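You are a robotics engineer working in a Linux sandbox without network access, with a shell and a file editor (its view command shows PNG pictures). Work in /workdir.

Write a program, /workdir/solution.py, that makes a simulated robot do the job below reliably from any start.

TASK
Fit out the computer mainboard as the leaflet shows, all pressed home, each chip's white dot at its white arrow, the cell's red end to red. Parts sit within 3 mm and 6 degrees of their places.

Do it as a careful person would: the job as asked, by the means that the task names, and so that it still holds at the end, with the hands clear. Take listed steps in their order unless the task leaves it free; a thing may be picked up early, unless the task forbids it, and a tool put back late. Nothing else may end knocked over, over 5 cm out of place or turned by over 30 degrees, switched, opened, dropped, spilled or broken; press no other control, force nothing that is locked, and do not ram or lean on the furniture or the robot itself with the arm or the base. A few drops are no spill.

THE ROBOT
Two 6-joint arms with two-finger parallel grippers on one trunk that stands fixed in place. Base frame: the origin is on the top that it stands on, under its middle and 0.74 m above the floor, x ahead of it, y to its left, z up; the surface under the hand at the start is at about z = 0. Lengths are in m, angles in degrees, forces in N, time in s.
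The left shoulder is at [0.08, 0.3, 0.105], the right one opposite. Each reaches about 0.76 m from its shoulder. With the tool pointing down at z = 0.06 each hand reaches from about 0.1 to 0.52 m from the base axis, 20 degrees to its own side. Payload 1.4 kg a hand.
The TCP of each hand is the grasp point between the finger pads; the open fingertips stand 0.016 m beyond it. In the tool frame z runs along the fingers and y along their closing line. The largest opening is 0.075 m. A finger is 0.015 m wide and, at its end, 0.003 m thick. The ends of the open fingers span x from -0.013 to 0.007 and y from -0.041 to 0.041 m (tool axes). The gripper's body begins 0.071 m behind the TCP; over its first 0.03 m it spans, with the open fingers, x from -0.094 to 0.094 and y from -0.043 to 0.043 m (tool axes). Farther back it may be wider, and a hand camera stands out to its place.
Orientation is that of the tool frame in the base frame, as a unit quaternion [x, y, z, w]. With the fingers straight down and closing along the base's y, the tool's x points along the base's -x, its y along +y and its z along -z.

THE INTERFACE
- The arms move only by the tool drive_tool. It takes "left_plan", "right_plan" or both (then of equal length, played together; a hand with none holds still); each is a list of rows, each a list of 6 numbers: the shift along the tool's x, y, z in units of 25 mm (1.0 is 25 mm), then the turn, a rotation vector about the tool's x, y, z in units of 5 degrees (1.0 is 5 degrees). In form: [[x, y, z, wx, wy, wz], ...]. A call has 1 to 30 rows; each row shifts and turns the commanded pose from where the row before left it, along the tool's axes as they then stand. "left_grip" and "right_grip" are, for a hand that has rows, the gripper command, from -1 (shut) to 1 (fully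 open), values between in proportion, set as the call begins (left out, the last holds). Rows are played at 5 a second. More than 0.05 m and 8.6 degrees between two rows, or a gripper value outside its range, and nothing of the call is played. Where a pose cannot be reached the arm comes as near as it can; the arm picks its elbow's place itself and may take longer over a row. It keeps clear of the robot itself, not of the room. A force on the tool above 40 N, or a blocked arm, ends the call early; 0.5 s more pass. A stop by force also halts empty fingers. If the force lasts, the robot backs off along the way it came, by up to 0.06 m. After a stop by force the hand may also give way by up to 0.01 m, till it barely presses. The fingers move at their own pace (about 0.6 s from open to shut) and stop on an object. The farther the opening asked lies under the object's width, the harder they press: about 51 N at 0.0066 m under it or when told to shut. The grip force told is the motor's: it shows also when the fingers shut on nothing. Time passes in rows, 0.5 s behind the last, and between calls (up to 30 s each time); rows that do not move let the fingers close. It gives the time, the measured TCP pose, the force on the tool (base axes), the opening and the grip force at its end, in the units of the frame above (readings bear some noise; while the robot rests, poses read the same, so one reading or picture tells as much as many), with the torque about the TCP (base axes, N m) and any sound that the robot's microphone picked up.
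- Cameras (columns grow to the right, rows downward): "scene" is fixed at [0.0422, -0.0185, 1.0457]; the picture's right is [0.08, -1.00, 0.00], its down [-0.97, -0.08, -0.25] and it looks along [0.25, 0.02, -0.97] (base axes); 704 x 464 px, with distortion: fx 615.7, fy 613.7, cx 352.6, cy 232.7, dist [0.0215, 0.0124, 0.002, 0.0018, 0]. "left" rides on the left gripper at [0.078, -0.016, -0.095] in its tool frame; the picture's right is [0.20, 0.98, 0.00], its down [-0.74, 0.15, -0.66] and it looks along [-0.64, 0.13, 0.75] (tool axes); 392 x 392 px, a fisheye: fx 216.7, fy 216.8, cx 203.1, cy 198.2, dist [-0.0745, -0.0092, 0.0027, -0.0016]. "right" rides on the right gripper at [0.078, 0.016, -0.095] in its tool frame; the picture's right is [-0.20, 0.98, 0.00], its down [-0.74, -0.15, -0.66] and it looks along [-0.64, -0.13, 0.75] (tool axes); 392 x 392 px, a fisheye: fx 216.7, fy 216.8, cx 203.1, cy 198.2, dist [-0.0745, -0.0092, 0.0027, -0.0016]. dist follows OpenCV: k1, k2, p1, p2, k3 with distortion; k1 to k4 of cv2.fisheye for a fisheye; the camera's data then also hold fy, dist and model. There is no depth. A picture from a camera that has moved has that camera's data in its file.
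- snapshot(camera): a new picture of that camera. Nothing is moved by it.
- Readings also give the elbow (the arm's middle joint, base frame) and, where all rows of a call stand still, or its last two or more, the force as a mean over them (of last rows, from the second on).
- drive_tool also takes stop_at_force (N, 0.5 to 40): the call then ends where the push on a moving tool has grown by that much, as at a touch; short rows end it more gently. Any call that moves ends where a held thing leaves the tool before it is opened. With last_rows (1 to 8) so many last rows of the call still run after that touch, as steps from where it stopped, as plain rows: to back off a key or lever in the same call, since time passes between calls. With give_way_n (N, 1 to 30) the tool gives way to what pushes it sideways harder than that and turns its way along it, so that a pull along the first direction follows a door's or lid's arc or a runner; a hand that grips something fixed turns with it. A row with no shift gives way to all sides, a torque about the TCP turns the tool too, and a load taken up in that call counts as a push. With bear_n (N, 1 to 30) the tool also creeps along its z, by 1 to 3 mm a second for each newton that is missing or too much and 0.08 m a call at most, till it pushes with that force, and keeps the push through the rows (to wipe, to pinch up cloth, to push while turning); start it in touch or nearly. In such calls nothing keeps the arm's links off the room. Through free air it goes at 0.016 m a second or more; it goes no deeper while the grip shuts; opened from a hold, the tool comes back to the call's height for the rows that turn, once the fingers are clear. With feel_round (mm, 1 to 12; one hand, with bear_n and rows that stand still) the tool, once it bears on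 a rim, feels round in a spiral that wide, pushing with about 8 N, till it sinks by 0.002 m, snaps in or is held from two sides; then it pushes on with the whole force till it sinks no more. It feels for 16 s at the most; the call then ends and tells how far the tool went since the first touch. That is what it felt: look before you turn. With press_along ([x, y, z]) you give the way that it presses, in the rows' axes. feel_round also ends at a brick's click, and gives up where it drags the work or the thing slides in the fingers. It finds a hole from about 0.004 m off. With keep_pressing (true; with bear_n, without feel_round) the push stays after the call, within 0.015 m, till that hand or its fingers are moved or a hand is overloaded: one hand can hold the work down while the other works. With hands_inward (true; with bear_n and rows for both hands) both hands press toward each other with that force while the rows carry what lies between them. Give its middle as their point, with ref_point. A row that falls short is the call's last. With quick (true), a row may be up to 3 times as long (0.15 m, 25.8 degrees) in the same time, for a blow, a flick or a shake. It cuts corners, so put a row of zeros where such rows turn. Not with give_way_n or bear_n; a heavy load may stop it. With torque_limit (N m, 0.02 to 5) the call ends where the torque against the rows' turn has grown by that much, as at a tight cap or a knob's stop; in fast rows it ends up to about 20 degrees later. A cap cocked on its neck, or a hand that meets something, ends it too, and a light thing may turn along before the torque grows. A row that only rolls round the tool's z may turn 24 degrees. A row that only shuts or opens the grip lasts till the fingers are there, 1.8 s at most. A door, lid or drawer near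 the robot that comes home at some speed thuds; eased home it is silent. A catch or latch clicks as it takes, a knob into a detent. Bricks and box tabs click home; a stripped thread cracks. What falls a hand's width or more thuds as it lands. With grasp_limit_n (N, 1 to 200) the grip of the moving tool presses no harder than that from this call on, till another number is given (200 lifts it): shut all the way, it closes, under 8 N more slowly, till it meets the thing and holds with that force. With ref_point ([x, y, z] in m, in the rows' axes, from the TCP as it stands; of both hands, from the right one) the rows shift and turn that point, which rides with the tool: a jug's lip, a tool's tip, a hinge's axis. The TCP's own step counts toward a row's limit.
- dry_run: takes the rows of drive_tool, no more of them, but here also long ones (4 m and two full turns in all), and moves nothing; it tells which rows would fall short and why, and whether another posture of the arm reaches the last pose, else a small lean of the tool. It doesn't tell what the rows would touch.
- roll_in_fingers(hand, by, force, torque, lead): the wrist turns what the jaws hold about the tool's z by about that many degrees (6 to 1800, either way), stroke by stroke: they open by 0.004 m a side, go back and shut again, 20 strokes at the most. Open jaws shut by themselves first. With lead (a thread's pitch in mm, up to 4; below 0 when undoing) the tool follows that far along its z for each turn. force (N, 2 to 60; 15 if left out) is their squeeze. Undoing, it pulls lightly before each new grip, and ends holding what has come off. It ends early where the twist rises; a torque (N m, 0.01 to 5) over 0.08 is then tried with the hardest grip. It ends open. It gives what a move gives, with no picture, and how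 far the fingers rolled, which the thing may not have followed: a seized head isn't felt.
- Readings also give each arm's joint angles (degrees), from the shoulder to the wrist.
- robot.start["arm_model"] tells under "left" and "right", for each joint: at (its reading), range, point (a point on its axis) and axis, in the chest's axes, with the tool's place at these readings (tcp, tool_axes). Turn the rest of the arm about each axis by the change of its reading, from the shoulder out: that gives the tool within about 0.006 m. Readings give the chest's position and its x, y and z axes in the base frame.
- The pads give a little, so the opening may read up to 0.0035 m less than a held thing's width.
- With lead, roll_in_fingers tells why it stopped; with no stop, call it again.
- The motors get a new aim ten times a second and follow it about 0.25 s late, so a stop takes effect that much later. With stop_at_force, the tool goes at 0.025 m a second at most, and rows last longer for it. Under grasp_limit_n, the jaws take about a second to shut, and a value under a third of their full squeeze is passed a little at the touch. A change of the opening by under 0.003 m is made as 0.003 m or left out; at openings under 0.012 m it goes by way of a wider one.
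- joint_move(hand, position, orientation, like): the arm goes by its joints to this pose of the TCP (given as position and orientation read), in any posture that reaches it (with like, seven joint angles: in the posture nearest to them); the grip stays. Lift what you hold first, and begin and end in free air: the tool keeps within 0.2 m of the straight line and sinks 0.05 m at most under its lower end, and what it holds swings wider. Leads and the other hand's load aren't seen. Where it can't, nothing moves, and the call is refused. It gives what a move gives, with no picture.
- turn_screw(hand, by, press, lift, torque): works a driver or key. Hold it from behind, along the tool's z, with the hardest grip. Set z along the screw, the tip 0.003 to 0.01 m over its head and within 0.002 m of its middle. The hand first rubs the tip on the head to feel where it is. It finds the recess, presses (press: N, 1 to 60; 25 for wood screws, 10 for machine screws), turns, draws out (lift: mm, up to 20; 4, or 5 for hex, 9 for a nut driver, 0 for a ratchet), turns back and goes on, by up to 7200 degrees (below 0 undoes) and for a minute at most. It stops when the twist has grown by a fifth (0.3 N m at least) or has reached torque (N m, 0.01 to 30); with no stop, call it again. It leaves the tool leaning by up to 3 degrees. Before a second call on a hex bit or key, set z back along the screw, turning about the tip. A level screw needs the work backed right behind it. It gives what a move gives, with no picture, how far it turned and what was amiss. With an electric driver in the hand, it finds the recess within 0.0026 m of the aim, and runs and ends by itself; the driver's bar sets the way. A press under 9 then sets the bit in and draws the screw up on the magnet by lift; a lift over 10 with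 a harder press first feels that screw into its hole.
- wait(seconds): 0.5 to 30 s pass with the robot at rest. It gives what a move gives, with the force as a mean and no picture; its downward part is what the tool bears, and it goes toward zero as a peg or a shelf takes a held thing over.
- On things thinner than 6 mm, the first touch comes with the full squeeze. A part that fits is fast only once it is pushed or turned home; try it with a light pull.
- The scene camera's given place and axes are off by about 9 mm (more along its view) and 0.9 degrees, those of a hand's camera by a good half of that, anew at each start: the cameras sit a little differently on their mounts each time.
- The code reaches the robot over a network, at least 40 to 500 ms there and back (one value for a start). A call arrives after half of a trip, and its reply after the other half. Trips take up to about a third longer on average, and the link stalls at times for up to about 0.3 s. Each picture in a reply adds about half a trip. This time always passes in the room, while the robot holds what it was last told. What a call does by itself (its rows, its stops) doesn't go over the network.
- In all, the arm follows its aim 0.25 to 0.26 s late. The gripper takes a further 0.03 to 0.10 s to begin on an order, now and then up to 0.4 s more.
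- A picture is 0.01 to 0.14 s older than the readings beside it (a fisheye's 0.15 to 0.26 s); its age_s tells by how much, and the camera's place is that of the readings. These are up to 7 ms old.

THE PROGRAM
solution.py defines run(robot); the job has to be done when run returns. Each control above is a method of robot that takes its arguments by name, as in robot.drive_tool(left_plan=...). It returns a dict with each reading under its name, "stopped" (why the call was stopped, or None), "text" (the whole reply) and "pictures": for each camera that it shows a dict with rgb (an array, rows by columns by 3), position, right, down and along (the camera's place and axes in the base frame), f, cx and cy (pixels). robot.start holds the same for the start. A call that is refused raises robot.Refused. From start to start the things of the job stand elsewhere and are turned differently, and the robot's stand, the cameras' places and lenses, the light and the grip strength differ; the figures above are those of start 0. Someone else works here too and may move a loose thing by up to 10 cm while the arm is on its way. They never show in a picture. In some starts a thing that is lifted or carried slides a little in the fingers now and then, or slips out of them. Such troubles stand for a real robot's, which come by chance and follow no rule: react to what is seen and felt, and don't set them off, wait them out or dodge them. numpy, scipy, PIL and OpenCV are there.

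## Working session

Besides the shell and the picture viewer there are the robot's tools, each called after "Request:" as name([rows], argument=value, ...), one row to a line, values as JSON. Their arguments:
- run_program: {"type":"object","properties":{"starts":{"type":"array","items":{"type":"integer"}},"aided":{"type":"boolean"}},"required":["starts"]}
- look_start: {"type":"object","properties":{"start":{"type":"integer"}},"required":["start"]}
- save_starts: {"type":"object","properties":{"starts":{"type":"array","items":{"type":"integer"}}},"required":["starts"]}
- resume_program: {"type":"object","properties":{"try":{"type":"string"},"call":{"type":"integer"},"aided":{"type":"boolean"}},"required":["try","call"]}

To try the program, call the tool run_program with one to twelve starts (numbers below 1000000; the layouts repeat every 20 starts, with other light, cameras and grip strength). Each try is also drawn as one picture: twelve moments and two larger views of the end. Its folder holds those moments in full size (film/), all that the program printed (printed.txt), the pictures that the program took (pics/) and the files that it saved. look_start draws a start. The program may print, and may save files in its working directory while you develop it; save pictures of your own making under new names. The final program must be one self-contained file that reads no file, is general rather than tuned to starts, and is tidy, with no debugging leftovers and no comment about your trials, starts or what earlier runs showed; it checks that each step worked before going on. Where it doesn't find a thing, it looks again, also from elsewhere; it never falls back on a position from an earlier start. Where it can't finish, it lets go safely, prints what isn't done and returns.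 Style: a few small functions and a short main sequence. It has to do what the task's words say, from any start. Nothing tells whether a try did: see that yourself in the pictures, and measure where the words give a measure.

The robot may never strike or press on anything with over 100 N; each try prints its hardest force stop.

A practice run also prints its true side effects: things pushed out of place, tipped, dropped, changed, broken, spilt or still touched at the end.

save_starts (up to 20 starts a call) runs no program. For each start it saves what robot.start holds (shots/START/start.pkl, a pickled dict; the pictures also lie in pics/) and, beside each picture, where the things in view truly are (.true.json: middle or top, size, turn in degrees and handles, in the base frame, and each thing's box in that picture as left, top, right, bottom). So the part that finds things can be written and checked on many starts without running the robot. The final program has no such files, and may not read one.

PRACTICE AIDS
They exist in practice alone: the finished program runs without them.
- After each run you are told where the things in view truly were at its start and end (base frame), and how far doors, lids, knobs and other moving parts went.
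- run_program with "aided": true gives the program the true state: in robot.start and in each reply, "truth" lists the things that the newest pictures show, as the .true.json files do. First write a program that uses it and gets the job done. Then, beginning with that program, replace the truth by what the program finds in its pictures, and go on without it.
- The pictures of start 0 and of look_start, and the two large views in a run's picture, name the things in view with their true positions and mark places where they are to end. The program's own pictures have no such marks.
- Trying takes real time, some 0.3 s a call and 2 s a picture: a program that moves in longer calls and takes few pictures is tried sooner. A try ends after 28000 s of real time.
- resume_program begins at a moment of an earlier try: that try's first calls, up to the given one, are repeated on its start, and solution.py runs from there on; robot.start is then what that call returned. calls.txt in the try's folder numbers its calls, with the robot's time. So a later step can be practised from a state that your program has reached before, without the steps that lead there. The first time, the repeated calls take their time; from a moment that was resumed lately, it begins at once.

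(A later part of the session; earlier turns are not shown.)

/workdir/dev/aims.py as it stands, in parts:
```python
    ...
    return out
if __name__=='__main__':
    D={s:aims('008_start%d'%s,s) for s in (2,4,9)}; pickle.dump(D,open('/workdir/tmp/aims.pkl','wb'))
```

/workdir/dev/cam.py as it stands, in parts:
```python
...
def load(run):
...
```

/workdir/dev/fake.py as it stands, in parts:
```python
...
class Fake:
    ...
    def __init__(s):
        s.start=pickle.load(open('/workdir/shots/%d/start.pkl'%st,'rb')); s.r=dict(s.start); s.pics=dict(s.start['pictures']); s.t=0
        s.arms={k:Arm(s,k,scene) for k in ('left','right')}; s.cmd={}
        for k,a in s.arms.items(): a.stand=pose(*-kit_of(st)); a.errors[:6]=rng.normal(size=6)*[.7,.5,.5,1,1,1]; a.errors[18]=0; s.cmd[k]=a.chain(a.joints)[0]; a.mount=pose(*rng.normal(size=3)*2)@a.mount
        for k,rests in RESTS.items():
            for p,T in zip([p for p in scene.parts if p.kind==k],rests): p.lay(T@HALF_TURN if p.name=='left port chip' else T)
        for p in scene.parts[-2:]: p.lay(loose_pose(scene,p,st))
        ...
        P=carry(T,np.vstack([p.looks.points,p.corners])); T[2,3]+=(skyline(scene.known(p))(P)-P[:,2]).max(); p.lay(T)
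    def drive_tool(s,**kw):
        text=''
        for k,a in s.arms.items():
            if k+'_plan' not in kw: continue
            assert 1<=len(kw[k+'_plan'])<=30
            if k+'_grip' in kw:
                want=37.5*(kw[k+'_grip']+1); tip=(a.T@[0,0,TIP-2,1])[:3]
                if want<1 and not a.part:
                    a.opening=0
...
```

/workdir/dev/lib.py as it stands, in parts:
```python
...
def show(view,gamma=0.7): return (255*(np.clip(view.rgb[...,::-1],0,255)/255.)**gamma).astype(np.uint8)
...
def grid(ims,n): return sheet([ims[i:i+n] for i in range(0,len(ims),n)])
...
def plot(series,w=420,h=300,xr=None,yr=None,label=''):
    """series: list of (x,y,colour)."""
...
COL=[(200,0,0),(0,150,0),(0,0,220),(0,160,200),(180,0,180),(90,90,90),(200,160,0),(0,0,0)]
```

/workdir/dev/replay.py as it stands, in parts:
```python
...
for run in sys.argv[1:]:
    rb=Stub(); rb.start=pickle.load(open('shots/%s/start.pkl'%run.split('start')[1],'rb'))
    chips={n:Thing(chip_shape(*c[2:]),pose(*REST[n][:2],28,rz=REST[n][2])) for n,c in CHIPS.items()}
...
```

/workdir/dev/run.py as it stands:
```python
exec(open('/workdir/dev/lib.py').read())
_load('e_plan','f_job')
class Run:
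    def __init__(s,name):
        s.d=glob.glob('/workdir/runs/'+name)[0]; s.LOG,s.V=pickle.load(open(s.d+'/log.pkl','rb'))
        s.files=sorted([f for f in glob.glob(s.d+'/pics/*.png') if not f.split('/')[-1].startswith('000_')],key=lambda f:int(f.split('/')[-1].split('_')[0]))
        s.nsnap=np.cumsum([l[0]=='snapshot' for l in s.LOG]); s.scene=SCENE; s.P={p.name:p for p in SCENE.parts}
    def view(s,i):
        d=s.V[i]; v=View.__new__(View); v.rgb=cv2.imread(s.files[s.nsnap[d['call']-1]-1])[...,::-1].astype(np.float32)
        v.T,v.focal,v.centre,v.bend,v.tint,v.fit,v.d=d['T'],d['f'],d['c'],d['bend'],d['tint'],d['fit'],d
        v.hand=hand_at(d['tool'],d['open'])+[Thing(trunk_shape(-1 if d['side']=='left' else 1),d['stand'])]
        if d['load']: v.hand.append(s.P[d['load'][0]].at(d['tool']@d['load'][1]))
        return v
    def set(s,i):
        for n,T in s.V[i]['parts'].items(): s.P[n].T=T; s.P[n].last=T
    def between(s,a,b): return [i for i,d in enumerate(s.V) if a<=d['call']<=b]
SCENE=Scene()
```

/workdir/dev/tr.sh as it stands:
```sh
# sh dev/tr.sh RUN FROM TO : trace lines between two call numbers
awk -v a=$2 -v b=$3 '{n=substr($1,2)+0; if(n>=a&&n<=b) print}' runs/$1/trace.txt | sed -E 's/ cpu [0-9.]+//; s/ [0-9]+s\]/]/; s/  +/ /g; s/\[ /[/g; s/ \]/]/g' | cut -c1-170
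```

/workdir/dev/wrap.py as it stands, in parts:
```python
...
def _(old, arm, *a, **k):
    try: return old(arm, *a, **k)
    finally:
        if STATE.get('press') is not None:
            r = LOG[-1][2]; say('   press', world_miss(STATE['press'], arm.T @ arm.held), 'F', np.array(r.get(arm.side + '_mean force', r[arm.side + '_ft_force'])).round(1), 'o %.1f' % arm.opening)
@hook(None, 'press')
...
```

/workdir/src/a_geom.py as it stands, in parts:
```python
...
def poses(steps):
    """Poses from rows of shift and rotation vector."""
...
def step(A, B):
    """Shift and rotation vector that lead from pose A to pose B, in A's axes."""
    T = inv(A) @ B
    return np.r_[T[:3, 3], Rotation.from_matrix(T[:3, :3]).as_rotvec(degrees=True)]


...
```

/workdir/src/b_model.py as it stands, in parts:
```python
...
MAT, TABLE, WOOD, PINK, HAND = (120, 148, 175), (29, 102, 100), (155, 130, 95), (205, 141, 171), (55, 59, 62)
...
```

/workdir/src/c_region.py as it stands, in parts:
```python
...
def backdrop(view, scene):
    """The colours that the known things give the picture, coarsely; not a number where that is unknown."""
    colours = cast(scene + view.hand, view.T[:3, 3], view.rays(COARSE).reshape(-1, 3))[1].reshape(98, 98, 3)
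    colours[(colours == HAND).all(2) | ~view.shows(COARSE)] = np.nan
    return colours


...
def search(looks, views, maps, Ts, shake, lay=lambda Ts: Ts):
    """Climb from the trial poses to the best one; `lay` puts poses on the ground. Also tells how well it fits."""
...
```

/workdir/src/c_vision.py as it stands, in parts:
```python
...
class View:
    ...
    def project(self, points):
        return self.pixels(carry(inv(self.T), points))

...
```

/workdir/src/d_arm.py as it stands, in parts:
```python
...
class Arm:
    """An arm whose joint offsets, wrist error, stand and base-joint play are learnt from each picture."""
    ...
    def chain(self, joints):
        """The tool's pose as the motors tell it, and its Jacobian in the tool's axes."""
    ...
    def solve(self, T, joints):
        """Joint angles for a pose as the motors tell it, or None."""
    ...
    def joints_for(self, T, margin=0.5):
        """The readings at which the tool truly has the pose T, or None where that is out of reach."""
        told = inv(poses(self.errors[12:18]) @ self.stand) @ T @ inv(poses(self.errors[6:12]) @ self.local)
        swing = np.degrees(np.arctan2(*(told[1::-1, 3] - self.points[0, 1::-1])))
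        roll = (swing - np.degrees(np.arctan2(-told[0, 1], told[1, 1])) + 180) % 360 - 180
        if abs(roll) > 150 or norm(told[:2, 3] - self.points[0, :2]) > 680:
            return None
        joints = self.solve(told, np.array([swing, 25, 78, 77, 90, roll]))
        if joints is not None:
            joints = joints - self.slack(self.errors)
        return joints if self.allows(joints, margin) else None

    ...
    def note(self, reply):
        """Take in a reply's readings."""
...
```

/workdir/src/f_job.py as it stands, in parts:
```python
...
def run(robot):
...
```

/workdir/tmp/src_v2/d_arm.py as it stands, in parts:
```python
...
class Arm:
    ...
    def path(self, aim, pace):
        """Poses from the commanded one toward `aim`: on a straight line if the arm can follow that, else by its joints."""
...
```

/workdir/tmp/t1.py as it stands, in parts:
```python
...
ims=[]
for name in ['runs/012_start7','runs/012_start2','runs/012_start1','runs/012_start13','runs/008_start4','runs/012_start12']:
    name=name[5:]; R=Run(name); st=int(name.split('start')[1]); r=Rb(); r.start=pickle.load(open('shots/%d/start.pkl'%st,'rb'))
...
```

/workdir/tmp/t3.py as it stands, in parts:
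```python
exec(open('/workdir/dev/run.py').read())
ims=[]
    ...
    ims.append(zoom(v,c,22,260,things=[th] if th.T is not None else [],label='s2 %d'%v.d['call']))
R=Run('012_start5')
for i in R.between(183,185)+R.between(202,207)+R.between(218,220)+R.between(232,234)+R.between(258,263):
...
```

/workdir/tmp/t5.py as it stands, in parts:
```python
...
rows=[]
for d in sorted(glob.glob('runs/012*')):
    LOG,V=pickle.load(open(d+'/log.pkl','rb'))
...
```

View /workdir/tmp/m.png

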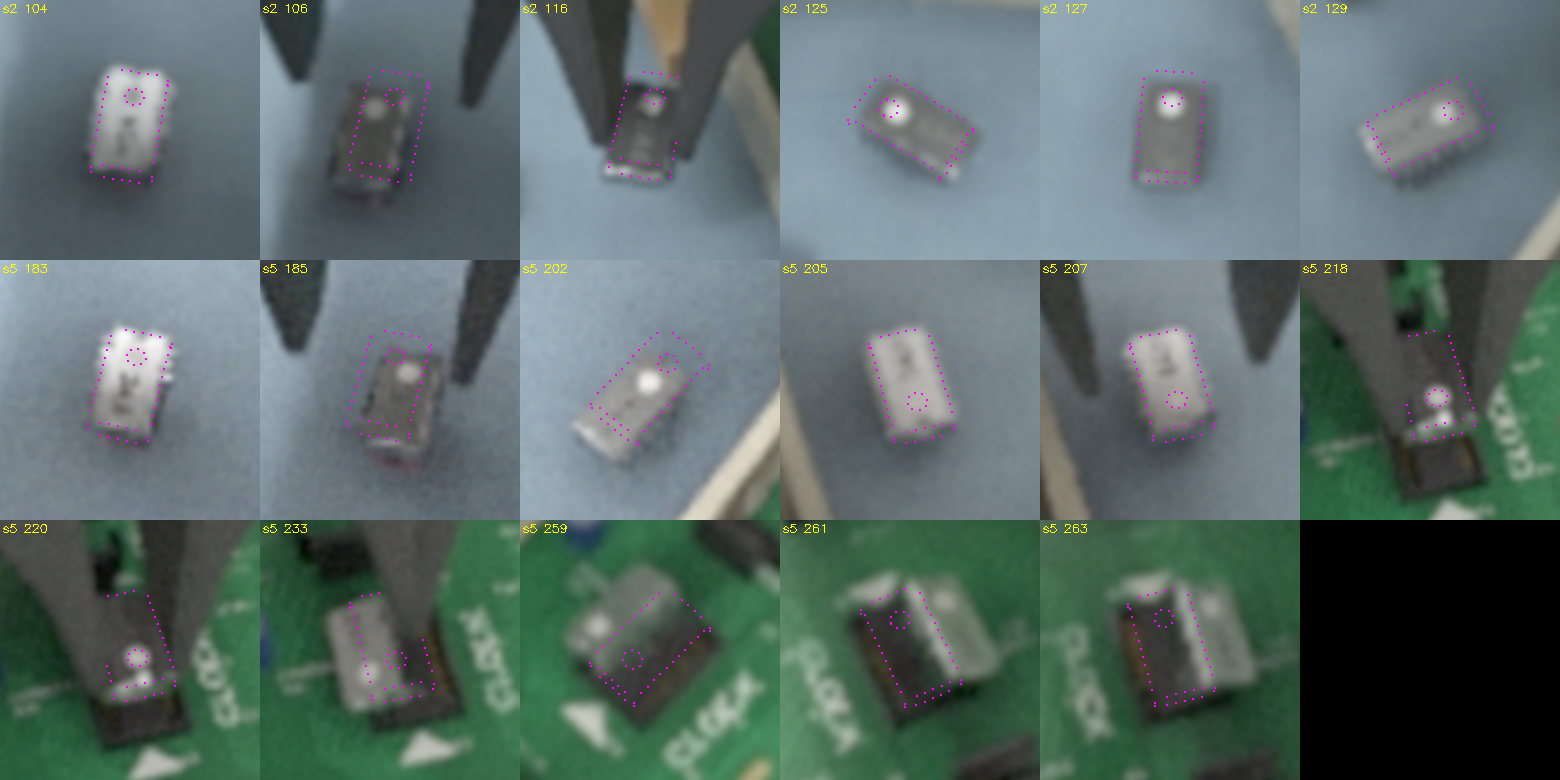

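```bash
cd /workdir && grep -n -i -E "fric|stick|band" dev/fake.py | head; cat > tmp/t6.py <<'EOF'
exec(open('/workdir/dev/run.py').read())
class Rb: pass
def replay(name,side):
    R=Run(name); st=int(name.split('start')[1]); r=Rb(); r.start=pickle.load(open('shots/%d/start.pkl'%st,'rb'))
    arm=Arm(r,side,SCENE); aim=arm.joints.copy(); T=arm.chain(aim)[0]; out=[]
    for i,l in enumerate(R.LOG):
        if l[0]!='drive_tool': continue
        before=arm.joints.copy(); arm.note(l[2])
        if side+'_plan' not in l[1]: continue
        old=aim
        for row in l[1][side+'_plan']:
            T=T@poses(np.array(row)*[25,25,25,5,5,5]); a=arm.solve(T,aim); aim=aim if a is None else a
        if l[2]['stopped']: aim=arm.joints.copy(); T=arm.chain(aim)[0]
        out.append((i+1,before,arm.joints.copy(),old,aim.copy(),l[2][side+'_ft_force'][2],len(l[1][side+'_plan'])))
    return out
if __name__=='__main__':
  ims=[]
  for name,side in (('012_start13','left'),('012_start13','right'),('012_start3','left'),('012_start3','right')):
    o=[x for x in replay(name,side) if x[5]<6]
    for j in range(5):
        mv=np.array([x[2][j]-x[1][j] for x in o]); lead=np.array([x[4][j]-x[2][j] for x in o]); k=abs(mv)<2.5
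        ims.append(plot([(mv[k],lead[k],COL[0])],330,260,(-2.5,2.5),(-1.5,1.5),'%s %s j%d'%(name[-3:],side[0],j)))
  cv2.imwrite('tmp/m.png',grid(ims,5))
EOF
python tmp/t6.py
```

```text
(no output)
```

View /workdir/tmp/m.png

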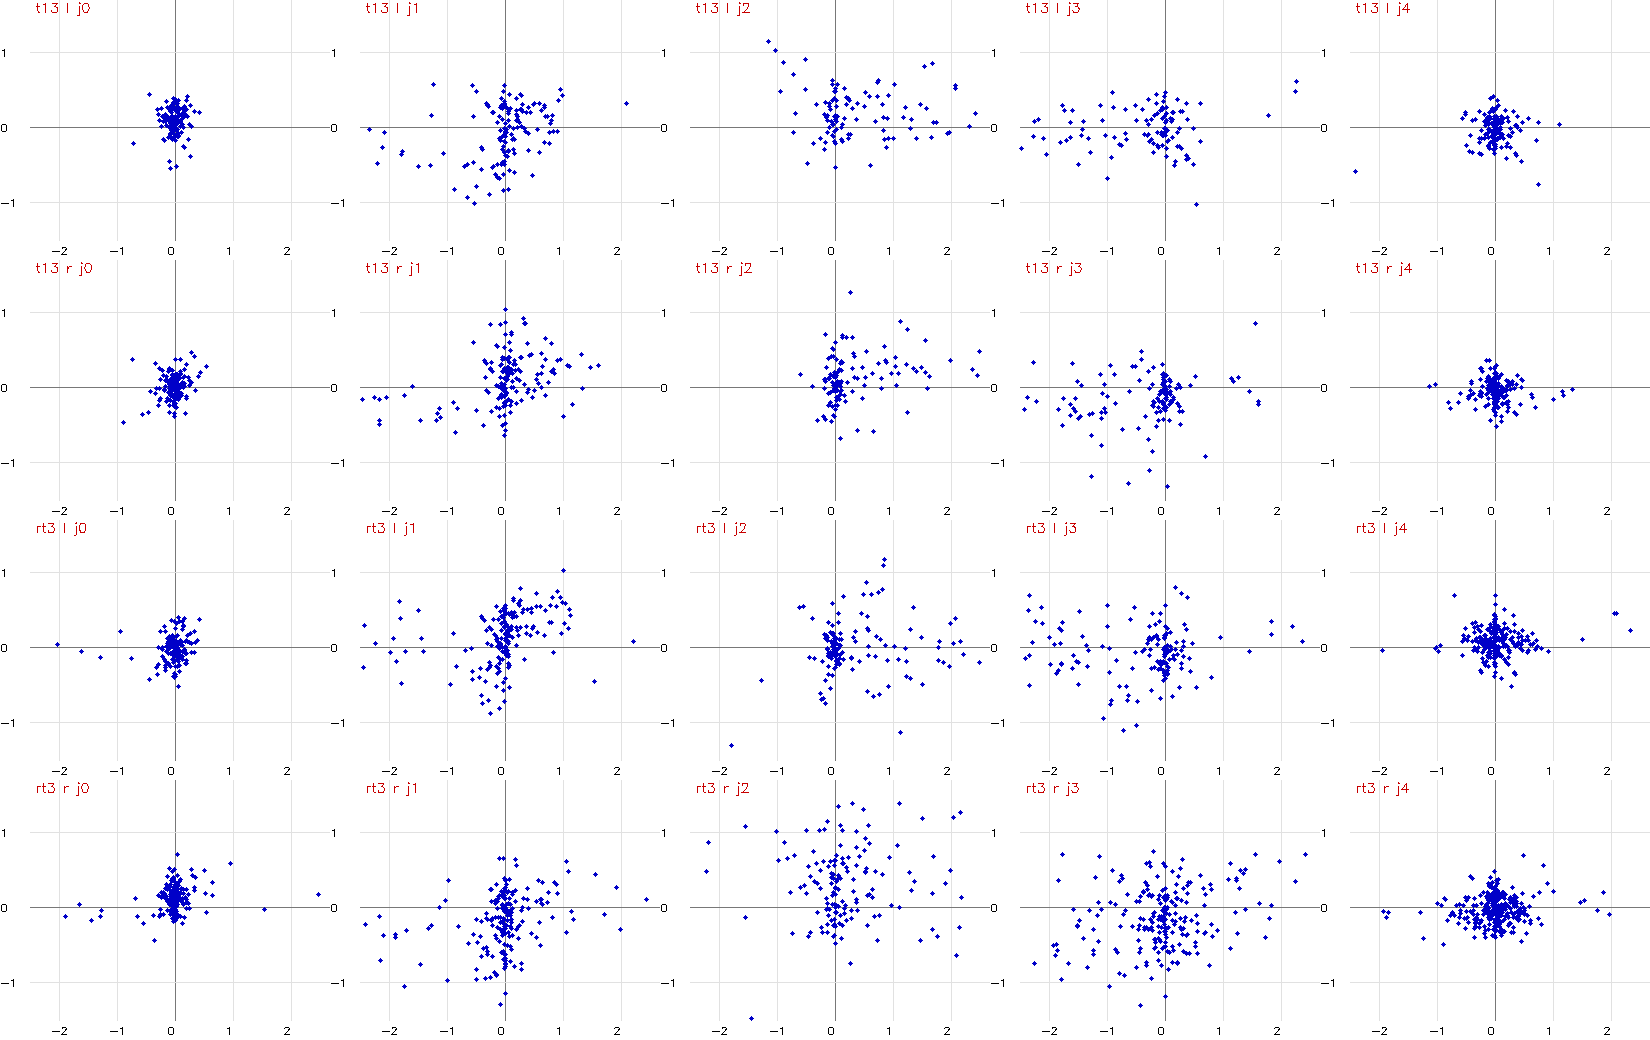

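```bash
cd /workdir && cat > tmp/t7.py <<'EOF'
__name__='x'
exec(open('/workdir/tmp/t6.py').read())
for name,side,a,b in (('012_start12','left',78,96),('012_start5','right',215,226)):
    o=[x for x in replay(name,side) if a<=x[0]<=b]; ref=o[-4][2]
    for x in o: print(x[0],'rows',x[6],'aim',(x[4]-ref)[:5],'q',(x[2]-ref)[:5],'lead',(x[4]-x[2])[:5])
EOF
python tmp/t7.py | sed -E 's/  +/ /g; s/\[ /[/g'
```

```text
78 rows 3 aim [-49.79 -18.71 19.66 -0.69 1.24] q [-49.66 -18.73 20.21 -0.97 1.28] lead [-0.14 0.02 -0.55 0.28 -0.04]
79 rows 14 aim [0.06 -0.5 -6.13 7.01 0.59] q [-0.17 -1.67 -4.13 5.63 0.43] lead [0.23 1.17 -2. 1.38 0.17]
80 rows 3 aim [0.17 -0.03 -2.07 2.49 0.59] q [-0.06 -0.65 -1.4 2.25 0.46] lead [0.22 0.63 -0.67 0.24 0.14]
82 rows 3 aim [0.3 0.74 -1.58 1.2 0.24] q [0.29 0.16 -1.34 1.31 0.55] lead [0.01 0.58 -0.25 -0.11 -0.32]
84 rows 3 aim [0.04 0.78 -0.74 0.32 -0.31] q [0.08 0.2 -0.36 0.31 -0.07] lead [-0.04 0.58 -0.38 0.01 -0.24]
85 rows 3 aim [0.01 0.77 -0.84 0.4 -0.25] q [0.08 0.2 -0.36 0.31 -0.07] lead [-0.07 0.57 -0.48 0.1 -0.19]
86 rows 3 aim [-0.02 0.77 -0.94 0.49 -0.2 ] q [0. 0.39 -0.47 0.39 -0.12] lead [-0.02 0.38 -0.46 0.1 -0.08]
87 rows 3 aim [0. 0.63 -0.95 0.52 -0.11] q [0.04 0.25 -0.3 0.19 -0.07] lead [-0.04 0.38 -0.66 0.32 -0.04]
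88 rows 3 aim [-0. 0.59 -1.1 0.68 -0.05] q [0.05 0.3 -0.54 0.38 -0.07] lead [-0.06 0.29 -0.56 0.3 0.01]
89 rows 3 aim [-0.02 0.51 -1.07 0.72 -0. ] q [0.05 0.3 -0.54 0.38 -0.07] lead [-0.07 0.21 -0.54 0.34 0.06]
90 rows 3 aim [-0.03 0.44 -1.05 0.75 0.05] q [0.05 0.32 -0.58 0.41 -0.07] lead [-0.08 0.12 -0.46 0.34 0.12]
91 rows 3 aim [-0.04 0.35 -0.99 0.76 0.1 ] q [-0.01 0.34 -0.61 0.43 -0.05] lead [-0.02 0.01 -0.38 0.33 0.16]
92 rows 3 aim [-0. 0.25 -0.91 0.76 0.15] q [-0.02 0.31 -0.57 0.42 -0.05] lead [0.02 -0.06 -0.34 0.34 0.2 ]
93 rows 3 aim [0.04 0.17 -0.86 0.77 0.19] q [0. 0. 0. 0. 0.] lead [0.04 0.17 -0.86 0.77 0.19]
94 rows 3 aim [0.07 0.3 -1.21 1.07 0.2 ] q [0.04 0.07 -0.15 0.18 0.04] lead [0.02 0.23 -1.06 0.89 0.15]
95 rows 3 aim [0.06 0.39 -1.46 1.24 0.17] q [0.16 0.11 -0.41 0.4 0.04] lead [-0.1 0.28 -1.05 0.85 0.14]
96 rows 3 aim [-0.03 0.45 -1.52 1.26 0.15] q [0.1 0.12 -1. 0.98 0.04] lead [-0.13 0.32 -0.52 0.28 0.11]
215 rows 30 aim [2.31 2.2 -9.54 7.3 0.15] q [2.42 2.62 -9.59 7.45 0.19] lead [-0.11 -0.42 0.06 -0.15 -0.04]
216 rows 8 aim [0.09 -1.06 -5.15 6.09 0.07] q [0.27 -0.29 -5.61 6.29 0.28] lead [-0.18 -0.77 0.46 -0.2 -0.21]
217 rows 3 aim [-0.07 -0.46 -1.25 1.59 0.07] q [0.02 -0.4 -1.54 1.62 0.23] lead [-0.1 -0.06 0.29 -0.02 -0.16]
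219 rows 3 aim [-0.18 -0.27 0.06 0.22 -0.03] q [-0.16 -0.02 -0.48 0.47 0.11] lead [-0.01 -0.25 0.54 -0.25 -0.14]
221 rows 3 aim [-0.06 -0.24 0.41 -0.19 0.04] q [-0.22 -0.06 0.14 0.05 0.05] lead [0.17 -0.18 0.27 -0.24 -0. ]
222 rows 3 aim [0.07 -0.18 0.23 -0.18 0.14] q [-0.2 -0.04 0.13 0.03 0.05] lead [0.26 -0.15 0.09 -0.21 0.09]
223 rows 3 aim [0.17 -0.14 0.05 -0.16 0.23] q [0. 0. 0. 0. 0.] lead [0.17 -0.14 0.05 -0.16 0.23]
224 rows 3 aim [0.32 0.1 0.75 -1.15 0.41] q [0.14 -0.06 0.49 -1.08 0.36] lead [0.17 0.16 0.25 -0.07 0.05]
225 rows 10 aim [0.32 2.55 2.44 -0.31 2.67] q [0.21 -0.07 0.88 -1.27 0.81] lead [0.11 2.62 1.56 0.97 1.87]
226 rows 10 aim [0.32 4.98 4.12 0.48 4.78] q [0.3 0.23 0.73 -1.04 1.08] lead [0.02 4.75 3.38 1.52 3.7 ]
```

```bash
cd /workdir && python - <<'EOF'
import pickle,numpy as np
np.set_printoptions(precision=2,suppress=True,linewidth=170)
LOG,V=pickle.load(open('/workdir/runs/012_start12/log.pkl','rb'))
c=np.zeros(6)
for i in range(81,97):
    l=LOG[i]
    if l[0]=='drive_tool':
        c+=np.array(l[1]['left_plan']).sum(0)*[25,25,25,5,5,5]; r=l[2]
        print(i+1,'%.1f'%r['time'],c,r['left_joint angles'][:6],np.array(r['left_position'])*1000,r.get('left_mean force',r['left_ft_force']))
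print(LOG[90][2]['text'][:900])
EOF
```

```text
82 146.7 [ 2.51 -1.95  6.79 -0.11  0.34 -0.11] [22.1, 27.5, 0.0, 85.6, 69.0, 87.6] [411.2 106.2  59.2] [-0.3, 0.78, 0.87]
84 148.9 [ 2.09 -2.   10.18 -0.3   0.86 -0.39] [21.9, 27.6, 0.0, 86.5, 68.0, 87.1] [410.8 106.1  55.2] [0.16, -0.35, 0.6]
85 150.4 [ 1.82 -2.17  9.75 -0.26  0.81 -0.32] [21.9, 27.6, 0.0, 86.6, 68.0, 87.1] [410.8 106.1  55.2] [0.27, -0.31, 0.5]
86 151.8 [ 1.55 -2.34  9.32 -0.23  0.77 -0.24] [21.8, 27.7, 0.0, 86.5, 68.0, 87.1] [411.  106.4  54.5] [-2.05, 0.31, -0.19]
87 153.3 [ 1.5  -2.34  8.41 -0.08  0.73 -0.16] [21.8, 27.7, 0.0, 86.5, 68.0, 87.1] [411.  106.3  54.6] [-1.66, 0.72, -0.36]
88 154.8 [ 1.38 -2.35  7.57 -0.04  0.69 -0.08] [21.8, 27.7, 0.0, 86.3, 68.2, 87.1] [411.3 106.1  55.3] [-1.85, 0.83, -1.01]
89 156.3 [ 1.1  -2.17  7.23 -0.01  0.65  0.  ] [21.8, 27.7, 0.0, 86.3, 68.2, 87.1] [411.3 106.1  55.3] [-1.41, 0.6, -0.6]
90 157.8 [ 0.82 -2.    6.89  0.03  0.6   0.08] [21.8, 27.7, 0.0, 86.3, 68.2, 87.1] [411.4 106.1  55.4] [-1.69, 0.32, -0.5]
91 159.2 [ 0.54 -1.75  6.62  0.06  0.56  0.16] [21.8, 27.7, 0.0, 86.3, 68.1, 87.1] [411.3 106.5  55.4] [-0.14, -0.05, 0.0]
92 160.7 [ 0.54 -1.58  6.36  0.1   0.53 -0.04] [21.8, 27.7, 0.0, 86.3, 68.2, 87.1] [411.2 106.6  55.4] [0.3, -0.29, -0.4]
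93 162.2 [ 0.61 -1.48  6.09  0.14  0.5  -0.25] [21.8, 27.4, 0.0, 86.9, 67.8, 87.2] [410.7 106.9  54.9] [0.68, -0.09, -0.27]
94 163.7 [ 0.9  -1.7   5.47  0.06  0.46 -0.23] [21.8, 27.4, 0.0, 86.8, 67.8, 87.2] [410.5 106.8  55. ] [-0.78, 0.1, -1.15]
95 165.1 [ 1.11 -2.06  4.9   0.04  0.47 -0.26] [21.9, 27.4, 0.0, 86.6, 68.1, 87.2] [410.5 105.9  55.9] [-1.65, 0.82, -1.32]
96 166.6 [ 0.68 -2.47  4.95  0.02  0.49 -0.3 ] [21.9, 27.5, 0.0, 85.9, 68.7, 87.2] [411.1 106.1  58.4] [-4.33, 1.28, -1.23]
97 168.1 [ 0.34 -2.56  6.77  0.    0.51 -0.33] [21.8, 27.5, 0.0, 85.9, 68.7, 87.2] [411.7 106.7  58.7] [-0.86, 0.56, 0.2]
time: 159.2
left_position: [0.4113, 0.1065, 0.0554]
left_orientation: [-0.705, 0.709, 0.007, -0.031]
left_ft_force: [0.2, 0.1, -0.7]
left_mean force: [-0.14, -0.05, 0.0]
left_moment: [0.0, 0.0, 0.03]
left_opening: 0.0147
left_gripper_force: 56.1
left_joint angles: [21.8, 27.7, 0.0, 86.3, 68.1, 87.1, 111.4]
left_elbow: [0.1931, 0.2471, 0.3388]
right_position: [0.3995, -0.2956, 0.1219]
right_orientation: [-0.001, 1.0, 0.003, -0.006]
right_ft_force: [0.2, 0.0, 0.8]
right_mean force: [1.0, -0.06, 0.05]
right_moment: [0.01, 0.01, -0.04]
right_opening: 0.075
right_gripper_force: 0.1
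right_joint angles: [0.6, 25.8, 0.0, 73.6, 81.3, 89.7, 0.5]
right_elbow: [0.195, -0.299, 0.3429]
left joints allow a turn about the tool's z of: [240.0, 0.0]
chest position: [0.0001, 0.0, 0.1051]
chest axes: [[1.0, 0.0, 0.0], [0.0, 1.0, 0.0], [0.0, 0.0, 1.0]]
```

```bash
cd /workdir && cat > dev/pstat.py <<'EOF'
import sys,re,glob,numpy as np
P=[]
for run in sys.argv[1:]:
  for d in sorted(glob.glob('runs/'+run+'*')):
    name='';cur=None
    for l in open(d+'/trace.txt'):
        m=re.search(r'===== (.*)',l)
        if m: name=m.group(1)
        v=[float(a) for a in re.findall(r'-?\d+\.?\d*',l.split(']',1)[1])]
        if 'settle' in l: s=v; cur=None
        elif '   press' in l:
            if cur is None: cur=dict(run=d[-8:],n=l.split()[0][1:],name=name,s=s,st=[],snap=None,top=v[-1]<1); P.append(cur)
            cur['st'].append(v)
        elif 'snap' in l and 'heard' in l and cur and cur['snap'] is None: cur['snap']=len(cur['st'])
kind=lambda n:'chip' if n.split()[-1] in('chip','processor') else n.split()[0]
if __name__=='__main__':
  for k in sorted({kind(p['name']) for p in P}):
    Q=[p for p in P if kind(p['name'])==k and not p['top'] and len(p['st'])>2 and not ('t7' in p['run'] and '012' in sys.argv[1])]; ok=[p for p in Q if p['snap'] is not None]
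    a=np.array([p['st'][0][:3]+p['st'][-1][:3]+[p['snap']] for p in ok]).reshape(-1,7)
    print(k,len(ok),'of',len(Q),'ok: first x %s y %s | end z %s | snap step %s'%tuple(np.percentile(a[:,i],[0,10,50,90,100]).round(1) for i in (0,1,5,6)) if ok else '')
    for p in Q:
        if p['snap'] is None: print('    ',p['run'],p['n'],'first',p['st'][0][:3],'9N',p['st'][1][:3],'end',p['st'][-1][:3],'steps',len(p['st'])-2)
EOF
python dev/pstat.py 012
```

```text
cell 4 of 8 ok: first x [-0.1  0.   0.4  0.5  0.5] y [-0.3 -0.3 -0.2  0.3  0.5] | end z [-1.2 -1.1 -0.8  0.2  0.6] | snap step [1. 1. 1. 1. 1.]
     2_start0 827 first [0.26, -0.11, 3.79] 9N [0.19, -0.11, 0.49] end [-0.1, 0.44, 1.19] steps 4
     _start12 583 first [-11.78, -7.04, 5.65] 9N [-13.42, -11.21, -7.35] end [-14.84, -9.25, -5.46] steps 4
     2_start2 787 first [0.15, 0.37, 4.79] 9N [1.0, 0.1, -1.01] end [0.13, -0.56, -0.09] steps 4
     2_start5 767 first [0.54, -0.34, 4.67] 9N [1.3, -0.41, -0.39] end [0.26, 0.04, 0.46] steps 4
chip 46 of 55 ok: first x [-1.4 -0.5  0.   0.4  1. ] y [-1.5 -0.7 -0.3  0.2  0.6] | end z [-1.  -0.7 -0.1  0.5  0.8] | snap step [2. 2. 3. 3. 6.]
     2_start0 318 first [1.55, -0.76, 3.92] 9N [0.95, 0.66, 2.25] end [1.46, -0.77, 3.23] steps 4
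     2_start1 98 first [0.94, -2.01, 3.77] 9N [0.65, -2.53, 2.07] end [1.03, -2.16, 2.46] steps 4
     _start12 155 first [1.79, -0.61, 3.65] 9N [1.39, -0.67, 2.9] end [1.8, -0.68, 3.77] steps 2
     _start12 301 first [1.32, -0.13, 4.2] 9N [1.43, 1.09, 3.39] end [1.81, 0.26, 3.82] steps 2
     _start12 318 first [2.41, -0.92, 4.25] 9N [2.2, 0.2, 3.21] end [2.49, -0.55, 3.9] steps 2
     2_start2 263 first [-0.32, -1.35, 4.79] 9N [-0.63, -2.32, 2.66] end [-2.23, 0.58, 4.15] steps 2
     2_start2 378 first [2.52, -0.32, 5.3] 9N [3.0, -0.74, 1.11] end [2.22, -0.55, 1.9] steps 4
     2_start3 290 first [1.24, -0.85, 4.76] 9N [0.63, -0.95, 3.45] end [1.03, -0.22, 4.29] steps 2
     2_start5 113 first [-5.44, 4.36, 3.21] 9N [-6.77, 4.1, 1.12] end [-2.95, 2.16, 0.11] steps 4
clock 5 of 6 ok: first x [-0.2 -0.1  0.2  0.6  0.9] y [-1.6 -1.2 -0.   0.2  0.2] | end z [-0.5 -0.5 -0.2  0.3  0.5] | snap step [2. 2. 2. 2. 2.]
     2_start5 224 first [2.33, -0.17, 3.84] 9N [1.85, -1.47, 1.91] end [2.54, -0.68, 2.5] steps 4
fuse 6 of 7 ok: first x [-0.3 -0.2  0.5  1.2  1.4] y [-0.  -0.   0.2  0.6  0.6] | end z [2.6 2.7 2.9 3.6 3.6] | snap step [1. 1. 1. 2. 2.]
     2_start1 698 first [0.26, -0.34, 3.05] 9N [-0.73, 0.12, 1.51] end [-0.25, 0.18, 2.67] steps 2
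heat 4 of 5 ok: first x [-0.6 -0.4 -0.   0.7  1. ] y [-0.8 -0.8 -0.4 -0.   0. ] | end z [-1.8 -1.3  0.2  0.9  1. ] | snap step [2.  2.3 3.  3.  3. ]
     2_start1 804 first [-1.05, -1.94, 1.96] 9N [-1.78, -2.03, 0.02] end [-0.13, 11.15, 88.74] steps 4
memory 13 of 13 ok: first x [-0.6 -0.4 -0.   0.3  0.3] y [-0.5  0.2  0.4  0.6  0.7] | end z [-1.5 -0.7  0.2  0.5  0.9] | snap step [2. 2. 2. 2. 3.]
modulator 6 of 9 ok: first x [-0.4 -0.3  0.2  0.5  0.8] y [-0.2 -0.1  0.   0.3  0.3] | end z [-1.  -0.5  0.2  0.6  0.8] | snap step [2.  2.  2.5 3.5 4. ]
     2_start0 961 first [1.07, 0.37, 6.17] 9N [1.24, 0.09, 4.78] end [0.02, 0.2, 6.07] steps 2
     _start12 808 first [0.98, -0.96, 2.28] 9N [0.61, 0.27, 0.1] end [0.69, 0.34, 1.7] steps 4
     _start12 1056 first [0.08, 0.07, 3.57] 9N [0.06, 0.17, 1.78] end [0.07, 0.33, 3.08] steps 4
```

```bash
cd /workdir && sh dev/tr.sh 012_start1 760 829 | grep -v -E "look|dot" | cut -c1-150 | tail -28; python - <<'EOF'
import pickle,numpy as np
np.set_printoptions(precision=1,suppress=True,linewidth=170)
LOG,V=pickle.load(open('/workdir/runs/012_start1/log.pkl','rb'))
for i in range(802,812):
    l=LOG[i]
    if l[0]=='drive_tool':
        r=l[2]; print(i+1,len(l[1]['right_plan']),np.array(l[1]['right_plan']).sum(0)*[25,25,25,5,5,5],r['right_joint angles'],np.array(r['right_position'])*1000,r['right_ft_force'])
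EOF
```

```text
[764] ===== heat sink
[770] lying heat sink (167.9 -266.3 16.6 yaw 72 tilt 16) q 0.67
[770] inspect True 0.97/1156 (166.0 -267.0 15.2 yaw 71 tilt 15)
[770] PLAN heat sink right from (168.1 -267.8 23.9 yaw 71 tilt 15) to (48.0 30.0 51.0 yaw 180 tilt 0) w 19 slant 1/16 yaw 90 tip -9.9
[772] recheck [0.49 -0.06 0.49 -0.71 0.24 0.05] ['0.99/388', '0.41/156'] q [0.48]
[774] recheck [0.37 -0.1 0.02 -0.07 0.29 -0.04] ['0.99/385', '0.47/131'] q [0.48]
[775] settle n=1 [-0.7 0.93 0.93 0.09 0.1 0.27]
[779] settle n=4 [0.38 -0.71 0.24 0.06 -0.12 -0.07]
[781] picked o 18.0
[784] in hand [-0.19 -0.32 -0.49 0.06 -0.02 0.03] ['0.61/186', '0.62/197'] o 18.0
[787] settle n=3 [-4.2 -1.83 -3.3 -0.61 0.68 0.16]
[788] in hand [-0.09 0.05 -0.19 0.05 -0.04 0.01] ['0.58/178', '0.24/34'] o 18.0
[803] settle n=15 [-2.1 -2.39 -4.04 -0.73 0.58 0.04]
[804] press [-1.05 -1.94 1.96 -0.48 0.19 -0.09] F [-1.1 -1.5 0.6] o 18.0
[805] press [-1.78 -2.03 0.02 -0.32 0.35 -0.05] F [0. 0.9 9.9] o 18.0
[806] press [-2.08 -3.09 -3.56 -0.97 0.66 0.06] F [-0.4 -0.4 17.4] o 18.0
[807] press [-2.68 -4.41 -6.54 -1.7 1.08 0.03] F [-4.6 -4.4 22.4] o 18.0
[808] press [-3.11 -5.22 -12.75 -2.37 1.58 -0.04] F [-4.6 -4. 27.4] o 18.0
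[809] press [-0.13 11.15 88.74 10.76 -6.29 0.6] F [-1.3 -2.7 -2.7] o 18.0
[811] TROUBLE top press
[823] settle n=10 [4.14 8.46 97.45 11.5 -8.83 0.23]
[825] press [1.31 4.82 4.85 0.17 -0.34 0.39] F [-0.5 -0.5 -0.7] o 0.0
[826] press [-6.32 -6.03 -15.77 -3.74 2.42 0.24] F [0.1 0.7 7.4] o 0.0
[827] press [-9.19 -7.44 -19.33 -4.84 2.88 0.3] F [-0.6 -1.5 14.3] o 0.0
[828] TEXT stopped in row 15 (right hand): the arm was blocked (hand on something outside); the commanded pose is now the measured one
[828] press [-3.97 0.88 -10.54 -2.92 1.63 0.68] F [-1.5 -1.9 21.] o 0.0
[829] TROUBLE the right arm was stopped (stopped in row 15 (right hand): the arm was blocked (hand on something outside); the commanded pose is now th
[829] ===== heat sink
803 3 [-0.2 -0.2 -0.1  0.1 -0.1  0. ] [51.1, 52.4, 0.0, 41.2, 73.3, 74.9, -33.9] [356.3  98.5  67.5] [-1.7, -2.0, -1.1]
804 3 [-2.1 -2.2  1.8  0.5 -0.7 -0.2] [51.0, 52.0, 0.0, 42.0, 72.5, 75.0, -33.9] [357.5  98.9  67.2] [-1.1, -1.5, 0.6]
805 11 [20.9  3.3 29.1 -2.7  4.8  1.3] [51.0, 51.7, 0.0, 43.1, 71.7, 74.9, -33.9] [356.9  98.7  65.3] [0.1, 0.6, 10.1]
806 11 [20.1  3.  28.8 -2.6  4.9  1.3] [51.1, 52.1, 0.0, 43.1, 72.0, 75.0, -33.9] [356.3  98.   61.7] [-1.2, -1.5, 16.8]
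807 10 [15.1  1.5 25.4 -2.1  3.8  0.9] [51.1, 52.9, 0.0, 42.3, 72.7, 75.1, -34.0] [355.5  97.   58.7] [-3.9, -5.1, 22.7]
808 8 [ 9.2 -0.  18.9 -1.3  2.4  0.5] [51.1, 54.0, 0.0, 41.6, 73.3, 75.1, -34.0] [355.   96.4  52.5] [-3.9, -3.8, 26.6]
809 12 [-57.4   1.  -91.8   7.  -14.   -4.2] [51.1, 40.8, 0.0, 44.3, 68.4, 73.3, -33.7] [358.9 109.2 154. ] [-1.3, -2.7, -2.7]
810 3 [0 0 0 0 0 0] [51.1, 40.9, 0.0, 42.8, 69.1, 73.4, -33.6] [359.1 110.1 160.6] [1.0, 0.5, -0.1]
811 7 [ -71.1    4.  -133.3    9.7  -17.8   -5.5] [50.5, 19.8, 0.0, 50.8, 61.5, 71.3, -33.4] [337.7  85.  303.5] [-0.1, -0.4, 1.5]
812 10 [ 80.3  18.8  77.7   7.1 -13.5  -4. ] [49.9, 6.7, 0.0, 105.9, 3.4, 69.4, -32.2] [352.3 103.9 190.5] [1.4, 1.5, 0.0]
```

```bash
cd /workdir && cat > tmp/t7.py <<'EOF'
__name__='x'
exec(open('/workdir/tmp/t6.py').read())
L=pickle.load(open('runs/012_start1/log.pkl','rb'))[0]
for i in (807,808): print([l for l in L[i][2]['text'].split('\n') if not l.startswith(('left_','chest','right_'))])
r=Rb(); r.start=pickle.load(open('shots/1/start.pkl','rb')); res=[]
for name in sorted(glob.glob('runs/012*')):
  for side in ('left','right'):
    arm=Arm(r,side,SCENE); o=replay(name[5:],side)
    for x,y in zip(o,o[1:]):
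        s=step(arm.chain(x[2])[0],arm.chain(x[4])[0]); t=step(arm.chain(y[2])[0],arm.chain(y[4])[0])
        if norm(s[:3])>85 and x[5]>15: res.append((norm(s[:3]),norm(s[3:]),norm(t[:3]),x[5],x[0],int(name.split('start')[1]),x[2][2]))
print(np.array(sorted(res))[-14:].round(1))
EOF
python tmp/t7.py
```

```text
['time: 1161.8', "right joints allow a turn about the tool's z of: [160.0, -80.0]", 'stops so far: 1, the hardest at 40 N']
['time: 1165.4', "right joints allow a turn about the tool's z of: [150.0, -80.0]", 'stops so far: 1, the hardest at 40 N']
[[ 89.4   9.1  10.9  27.5 828.   12.   60.6]
 [ 90.2   7.3   8.6  28.4 812.   12.   55.2]
 [ 90.7  16.6  10.7  28.3 228.    5.   90.4]
 [ 92.8  15.1   6.6  23.3  96.    2.   48.3]
 [ 93.   14.3 108.   22.7 807.    1.   42. ]
 [ 93.8  10.7   9.4  24.9 117.    5.   33.8]
 [ 95.5  17.5  12.1  30.2 245.   13.   93.8]
 [ 96.2   9.2   9.9  28.6 188.    7.   48.1]
 [ 96.3  16.5   6.9  23.1 789.    3.   47.3]
 [101.9  15.5   9.3  27.5 626.   12.   69.2]
 [103.4  15.9  10.4  24.8 143.    5.   52.4]
 [106.8  16.6   9.9  26.6 129.    5.   51.5]
 [108.   16.2 102.4  26.6 808.    1.   41.8]
 [114.9  19.3   8.9  19.9 962.   12.   44.9]]
```

```bash
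cd /workdir && cat > tmp/t7.py <<'EOF'
__name__='x'
exec(open('/workdir/tmp/t6.py').read())
L=pickle.load(open('runs/012_start5/log.pkl','rb'))[0]
for x in replay('012_start5','right'):
    if 896<=x[0]<=928: print(x[0],x[6],x[2].round(1),'lead',(x[4]-x[2]).round(1),'SHORT' if 'out of reach' in L[x[0]-1][2]['text'] else '')
print(np.array(L[914][1]['right_plan'])*[25,25,25,5,5,5]); print(L[913][2]['text'][:300])
EOF
python tmp/t7.py
```

```text
898 14 [-27.9 -14.2 126.8  68.1  89.2 -46.3] lead [ 0.2 -1.2  0.6  0.2 -0.2  0.2] 
904 30 [-82.6 -18.6 144.8  59.3  60.   66.1] lead [-5.1 -4.4  4.4  0.6 -2.8  8.5] SHORT
905 3 [-82.6 -20.4 142.7  63.2  60.   66.3] lead [-5.3 -3.7  3.5  1.1 -2.8  8.1] 
915 7 [-86.3 -19.5 144.9  62.5  57.2  66.7] lead [-14.1  -2.7  10.6  -2.   -8.8   6.6] SHORT
916 3 [-86.5 -20.6 142.7  66.1  57.1  66.4] lead [-14.8  -2.9   9.7  -0.5  -8.5   5.7] 
926 6 [-89.  -20.3 146.1  63.2  55.6  67.3] lead [-16.   -2.8  14.7  -5.5  -9.9  10. ] SHORT
927 3 [-89.  -21.3 143.7  67.   55.5  67.4] lead [-17.2  -3.2  14.   -3.7  -9.5   8.3] 
[[-0.42 -1.58  1.68 -0.03 -0.03  0.14]
 [-4.   -1.17  2.76 -1.16  3.35  4.36]
 [-4.23 -0.9   2.5  -1.48  3.41  4.34]
 [-4.43 -0.63  2.22 -1.79  3.47  4.31]
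 [ 0.   -0.    0.   -0.   -0.    0.  ]
 [ 0.    0.    0.    0.    0.    0.  ]
 [ 0.    0.    0.    0.    0.    0.  ]]
every row is in reach
```

```bash
cd /workdir && cat > tmp/t7.py <<'EOF'
__name__='x'
exec(open('/workdir/tmp/t6.py').read())
import re
r=Rb(); r.start=pickle.load(open('shots/5/start.pkl','rb')); D=[]
for name in sorted(glob.glob('runs/012*')):
  L=pickle.load(open(name+'/log.pkl','rb'))[0]; r.start=pickle.load(open('shots/%s/start.pkl'%name.split('start')[1],'rb'))
  for side in ('left','right'):
    arm=Arm(r,side,SCENE); aim=arm.joints.copy(); T=arm.chain(aim)[0]
    for i,l in enumerate(L):
        if side+'_plan' not in l[1]: continue
        a,U=aim,T; path=[]
        for row in l[1][side+'_plan']:
            U=U@poses(np.array(row)*[25,25,25,5,5,5]); b=arm.solve(U,a); a=a if b is None else b; path.append(a)
        t=l[2]['text']
        if l[0]=='drive_tool':
            arm.note(l[2]); aim,T=a,U
            if l[2]['stopped'] or 'out of reach' in t: aim=arm.joints.copy(); T=arm.chain(aim)[0]
        m=re.search(r'\(row (\d+): the arm would meet',t)
        if m: D.append((1,l[0]=='drive_tool',side=='left',*path[int(m[1])-1]))
        elif a[2]>125: D.append((0,l[0]=='drive_tool',side=='left',*a))
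        if name[-2:]=='t5' and 899<=i+1<=915: print(i+1,l[0][:3],a.round(),t[:60].replace('\n',' '))
D=np.array(D); np.save('tmp/fold.npy',D); print(np.unique(D[D[:,0]==1].round(),axis=0).astype(int)[::2])
EOF
python tmp/t7.py
```

```text
900 dry [-88. -17. 157.  49.  57.  75.] right hand would fall short: row 6, 7, 8, 9, 10, 11, 12, 13,
901 dry [-88. -23. 151.  60.  57.  75.] right hand would fall short: row 7, 8, 9, 10, 11, 12, 13, 14
902 dry [ 55. -20. 149.  28. 117.  46.] every row is in reach
903 dry [ 55. -23. 142.  37. 117.  46.] every row is in reach
904 dri [-88. -23. 149.  60.  57.  75.] time: 1422.2 left_position: [0.3955, 0.2963, 0.1075] left_or
905 dri [-83. -20. 142.  64.  60.  66.] time: 1423.5 left_position: [0.3955, 0.2964, 0.1075] left_or
906 dry [-60. -31. 154.  47.  56. -72.] right hand would fall short: row 12, 13, 14, 15, 16, 17, 18,
907 dry [-61. -31. 154.  48.  56. -73.] right hand would fall short: row 12, 13, 14, 15, 16, 17, 18,
908 dry [-61. -31. 154.  48.  56. -73.] right hand would fall short: row 12, 13, 14, 15, 16, 17, 18,
909 dry [-60. -31. 154.  47.  56. -72.] right hand would fall short: row 12, 13, 14, 15, 16, 17, 18,
910 dry [-94.  -9. 157.  48.  51.  65.] every row is in reach
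911 dry [-94. -16. 152.  60.  51.  65.] every row is in reach
912 dry [ -4.  -4. 132.  57.  57. -97.] right hand would fall short: row 11, 12, 13, 14, 15, 16, 17,
913 dry [-94.  -9. 157.  48.  51.  65.] every row is in reach
914 dry [-94. -16. 152.  60.  51.  65.] every row is in reach
915 dri [-94. -16. 150.  60.  51.  65.] time: 1426.7 left_position: [0.3956, 0.2964, 0.1075] left_or
[[  1   0   0 -90 -20 147  63  55  69]
 [  1   0   0 -78 -26 148  60  55   1]
 [  1   0   0 -75 -26 148  59  57  -3]
 [  1   0   0 -73 -26 148  58  57  -1]
 [  1   0   0 -72 -26 148  55  58  -3]
 [  1   0   0 -51 -12 137  64  56 -12]
 [  1   0   0 -47 -13 138  61  58  -9]
 [  1   0   0 -44 -15 141  53  56  -8]
 [  1   0   0 -43 -16 135  63  81 -16]
 [  1   0   1 -71 -15 133  75  95 -11]
 [  1   0   1 -63 -12 132  73  87  22]
 [  1   0   1 -19 -26 145  62  92  69]
 [  1   0   1 -10 -29 146  63  99  79]
 [  1   0   1  -8 -18 138  72  99 -44]
 [  1   0   1   1 -29 145  65 107  89]
 [  1   0   1  33  16 100  55 102  24]
 [  1   1   0 -92 -19 147  64  53  66]
 [  1   1   0 -90 -18 147  61  54  66]
 [  1   1   0 -86 -21 147  60  58  70]]
```

```bash
cd /workdir && cat > tmp/t3.py <<'EOF'
exec(open('/workdir/dev/run.py').read())
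ims=[]
def over(R,i):
    v=R.view(i); R.set(i); b=backdrop(v,SCENE.fixed); im=cv2.resize(show(v),None,fx=1.35,fy=1.35)
    m=cv2.resize(np.uint8((b==TABLE).all(2)),im.shape[1::-1],interpolation=cv2.INTER_NEAREST)
    cv2.drawContours(im,cv2.findContours(m,cv2.RETR_LIST,cv2.CHAIN_APPROX_NONE)[0],-1,(255,0,255),1)
    for x in (250,300,350,400):
        for p in v.project(np.array([(x,y,0.) for y in range(-600,600,20)])): cv2.circle(im,tuple(int(a*1.35) for a in p),1,(0,255,255) if x%100 else (0,0,255),-1)
    return im
R=Run('012_start5'); ims+=[over(R,i) for i in R.between(833,837)[1:]+R.between(26,28)[-1:]]
R=Run('012_start1'); ims+=[over(R,i) for i in R.between(766,770)[::2]+R.between(30,32)[-1:]]
cv2.imwrite('tmp/m.png',grid(ims,3))
EOF
python tmp/t3.py
```

```text
(no output)
```

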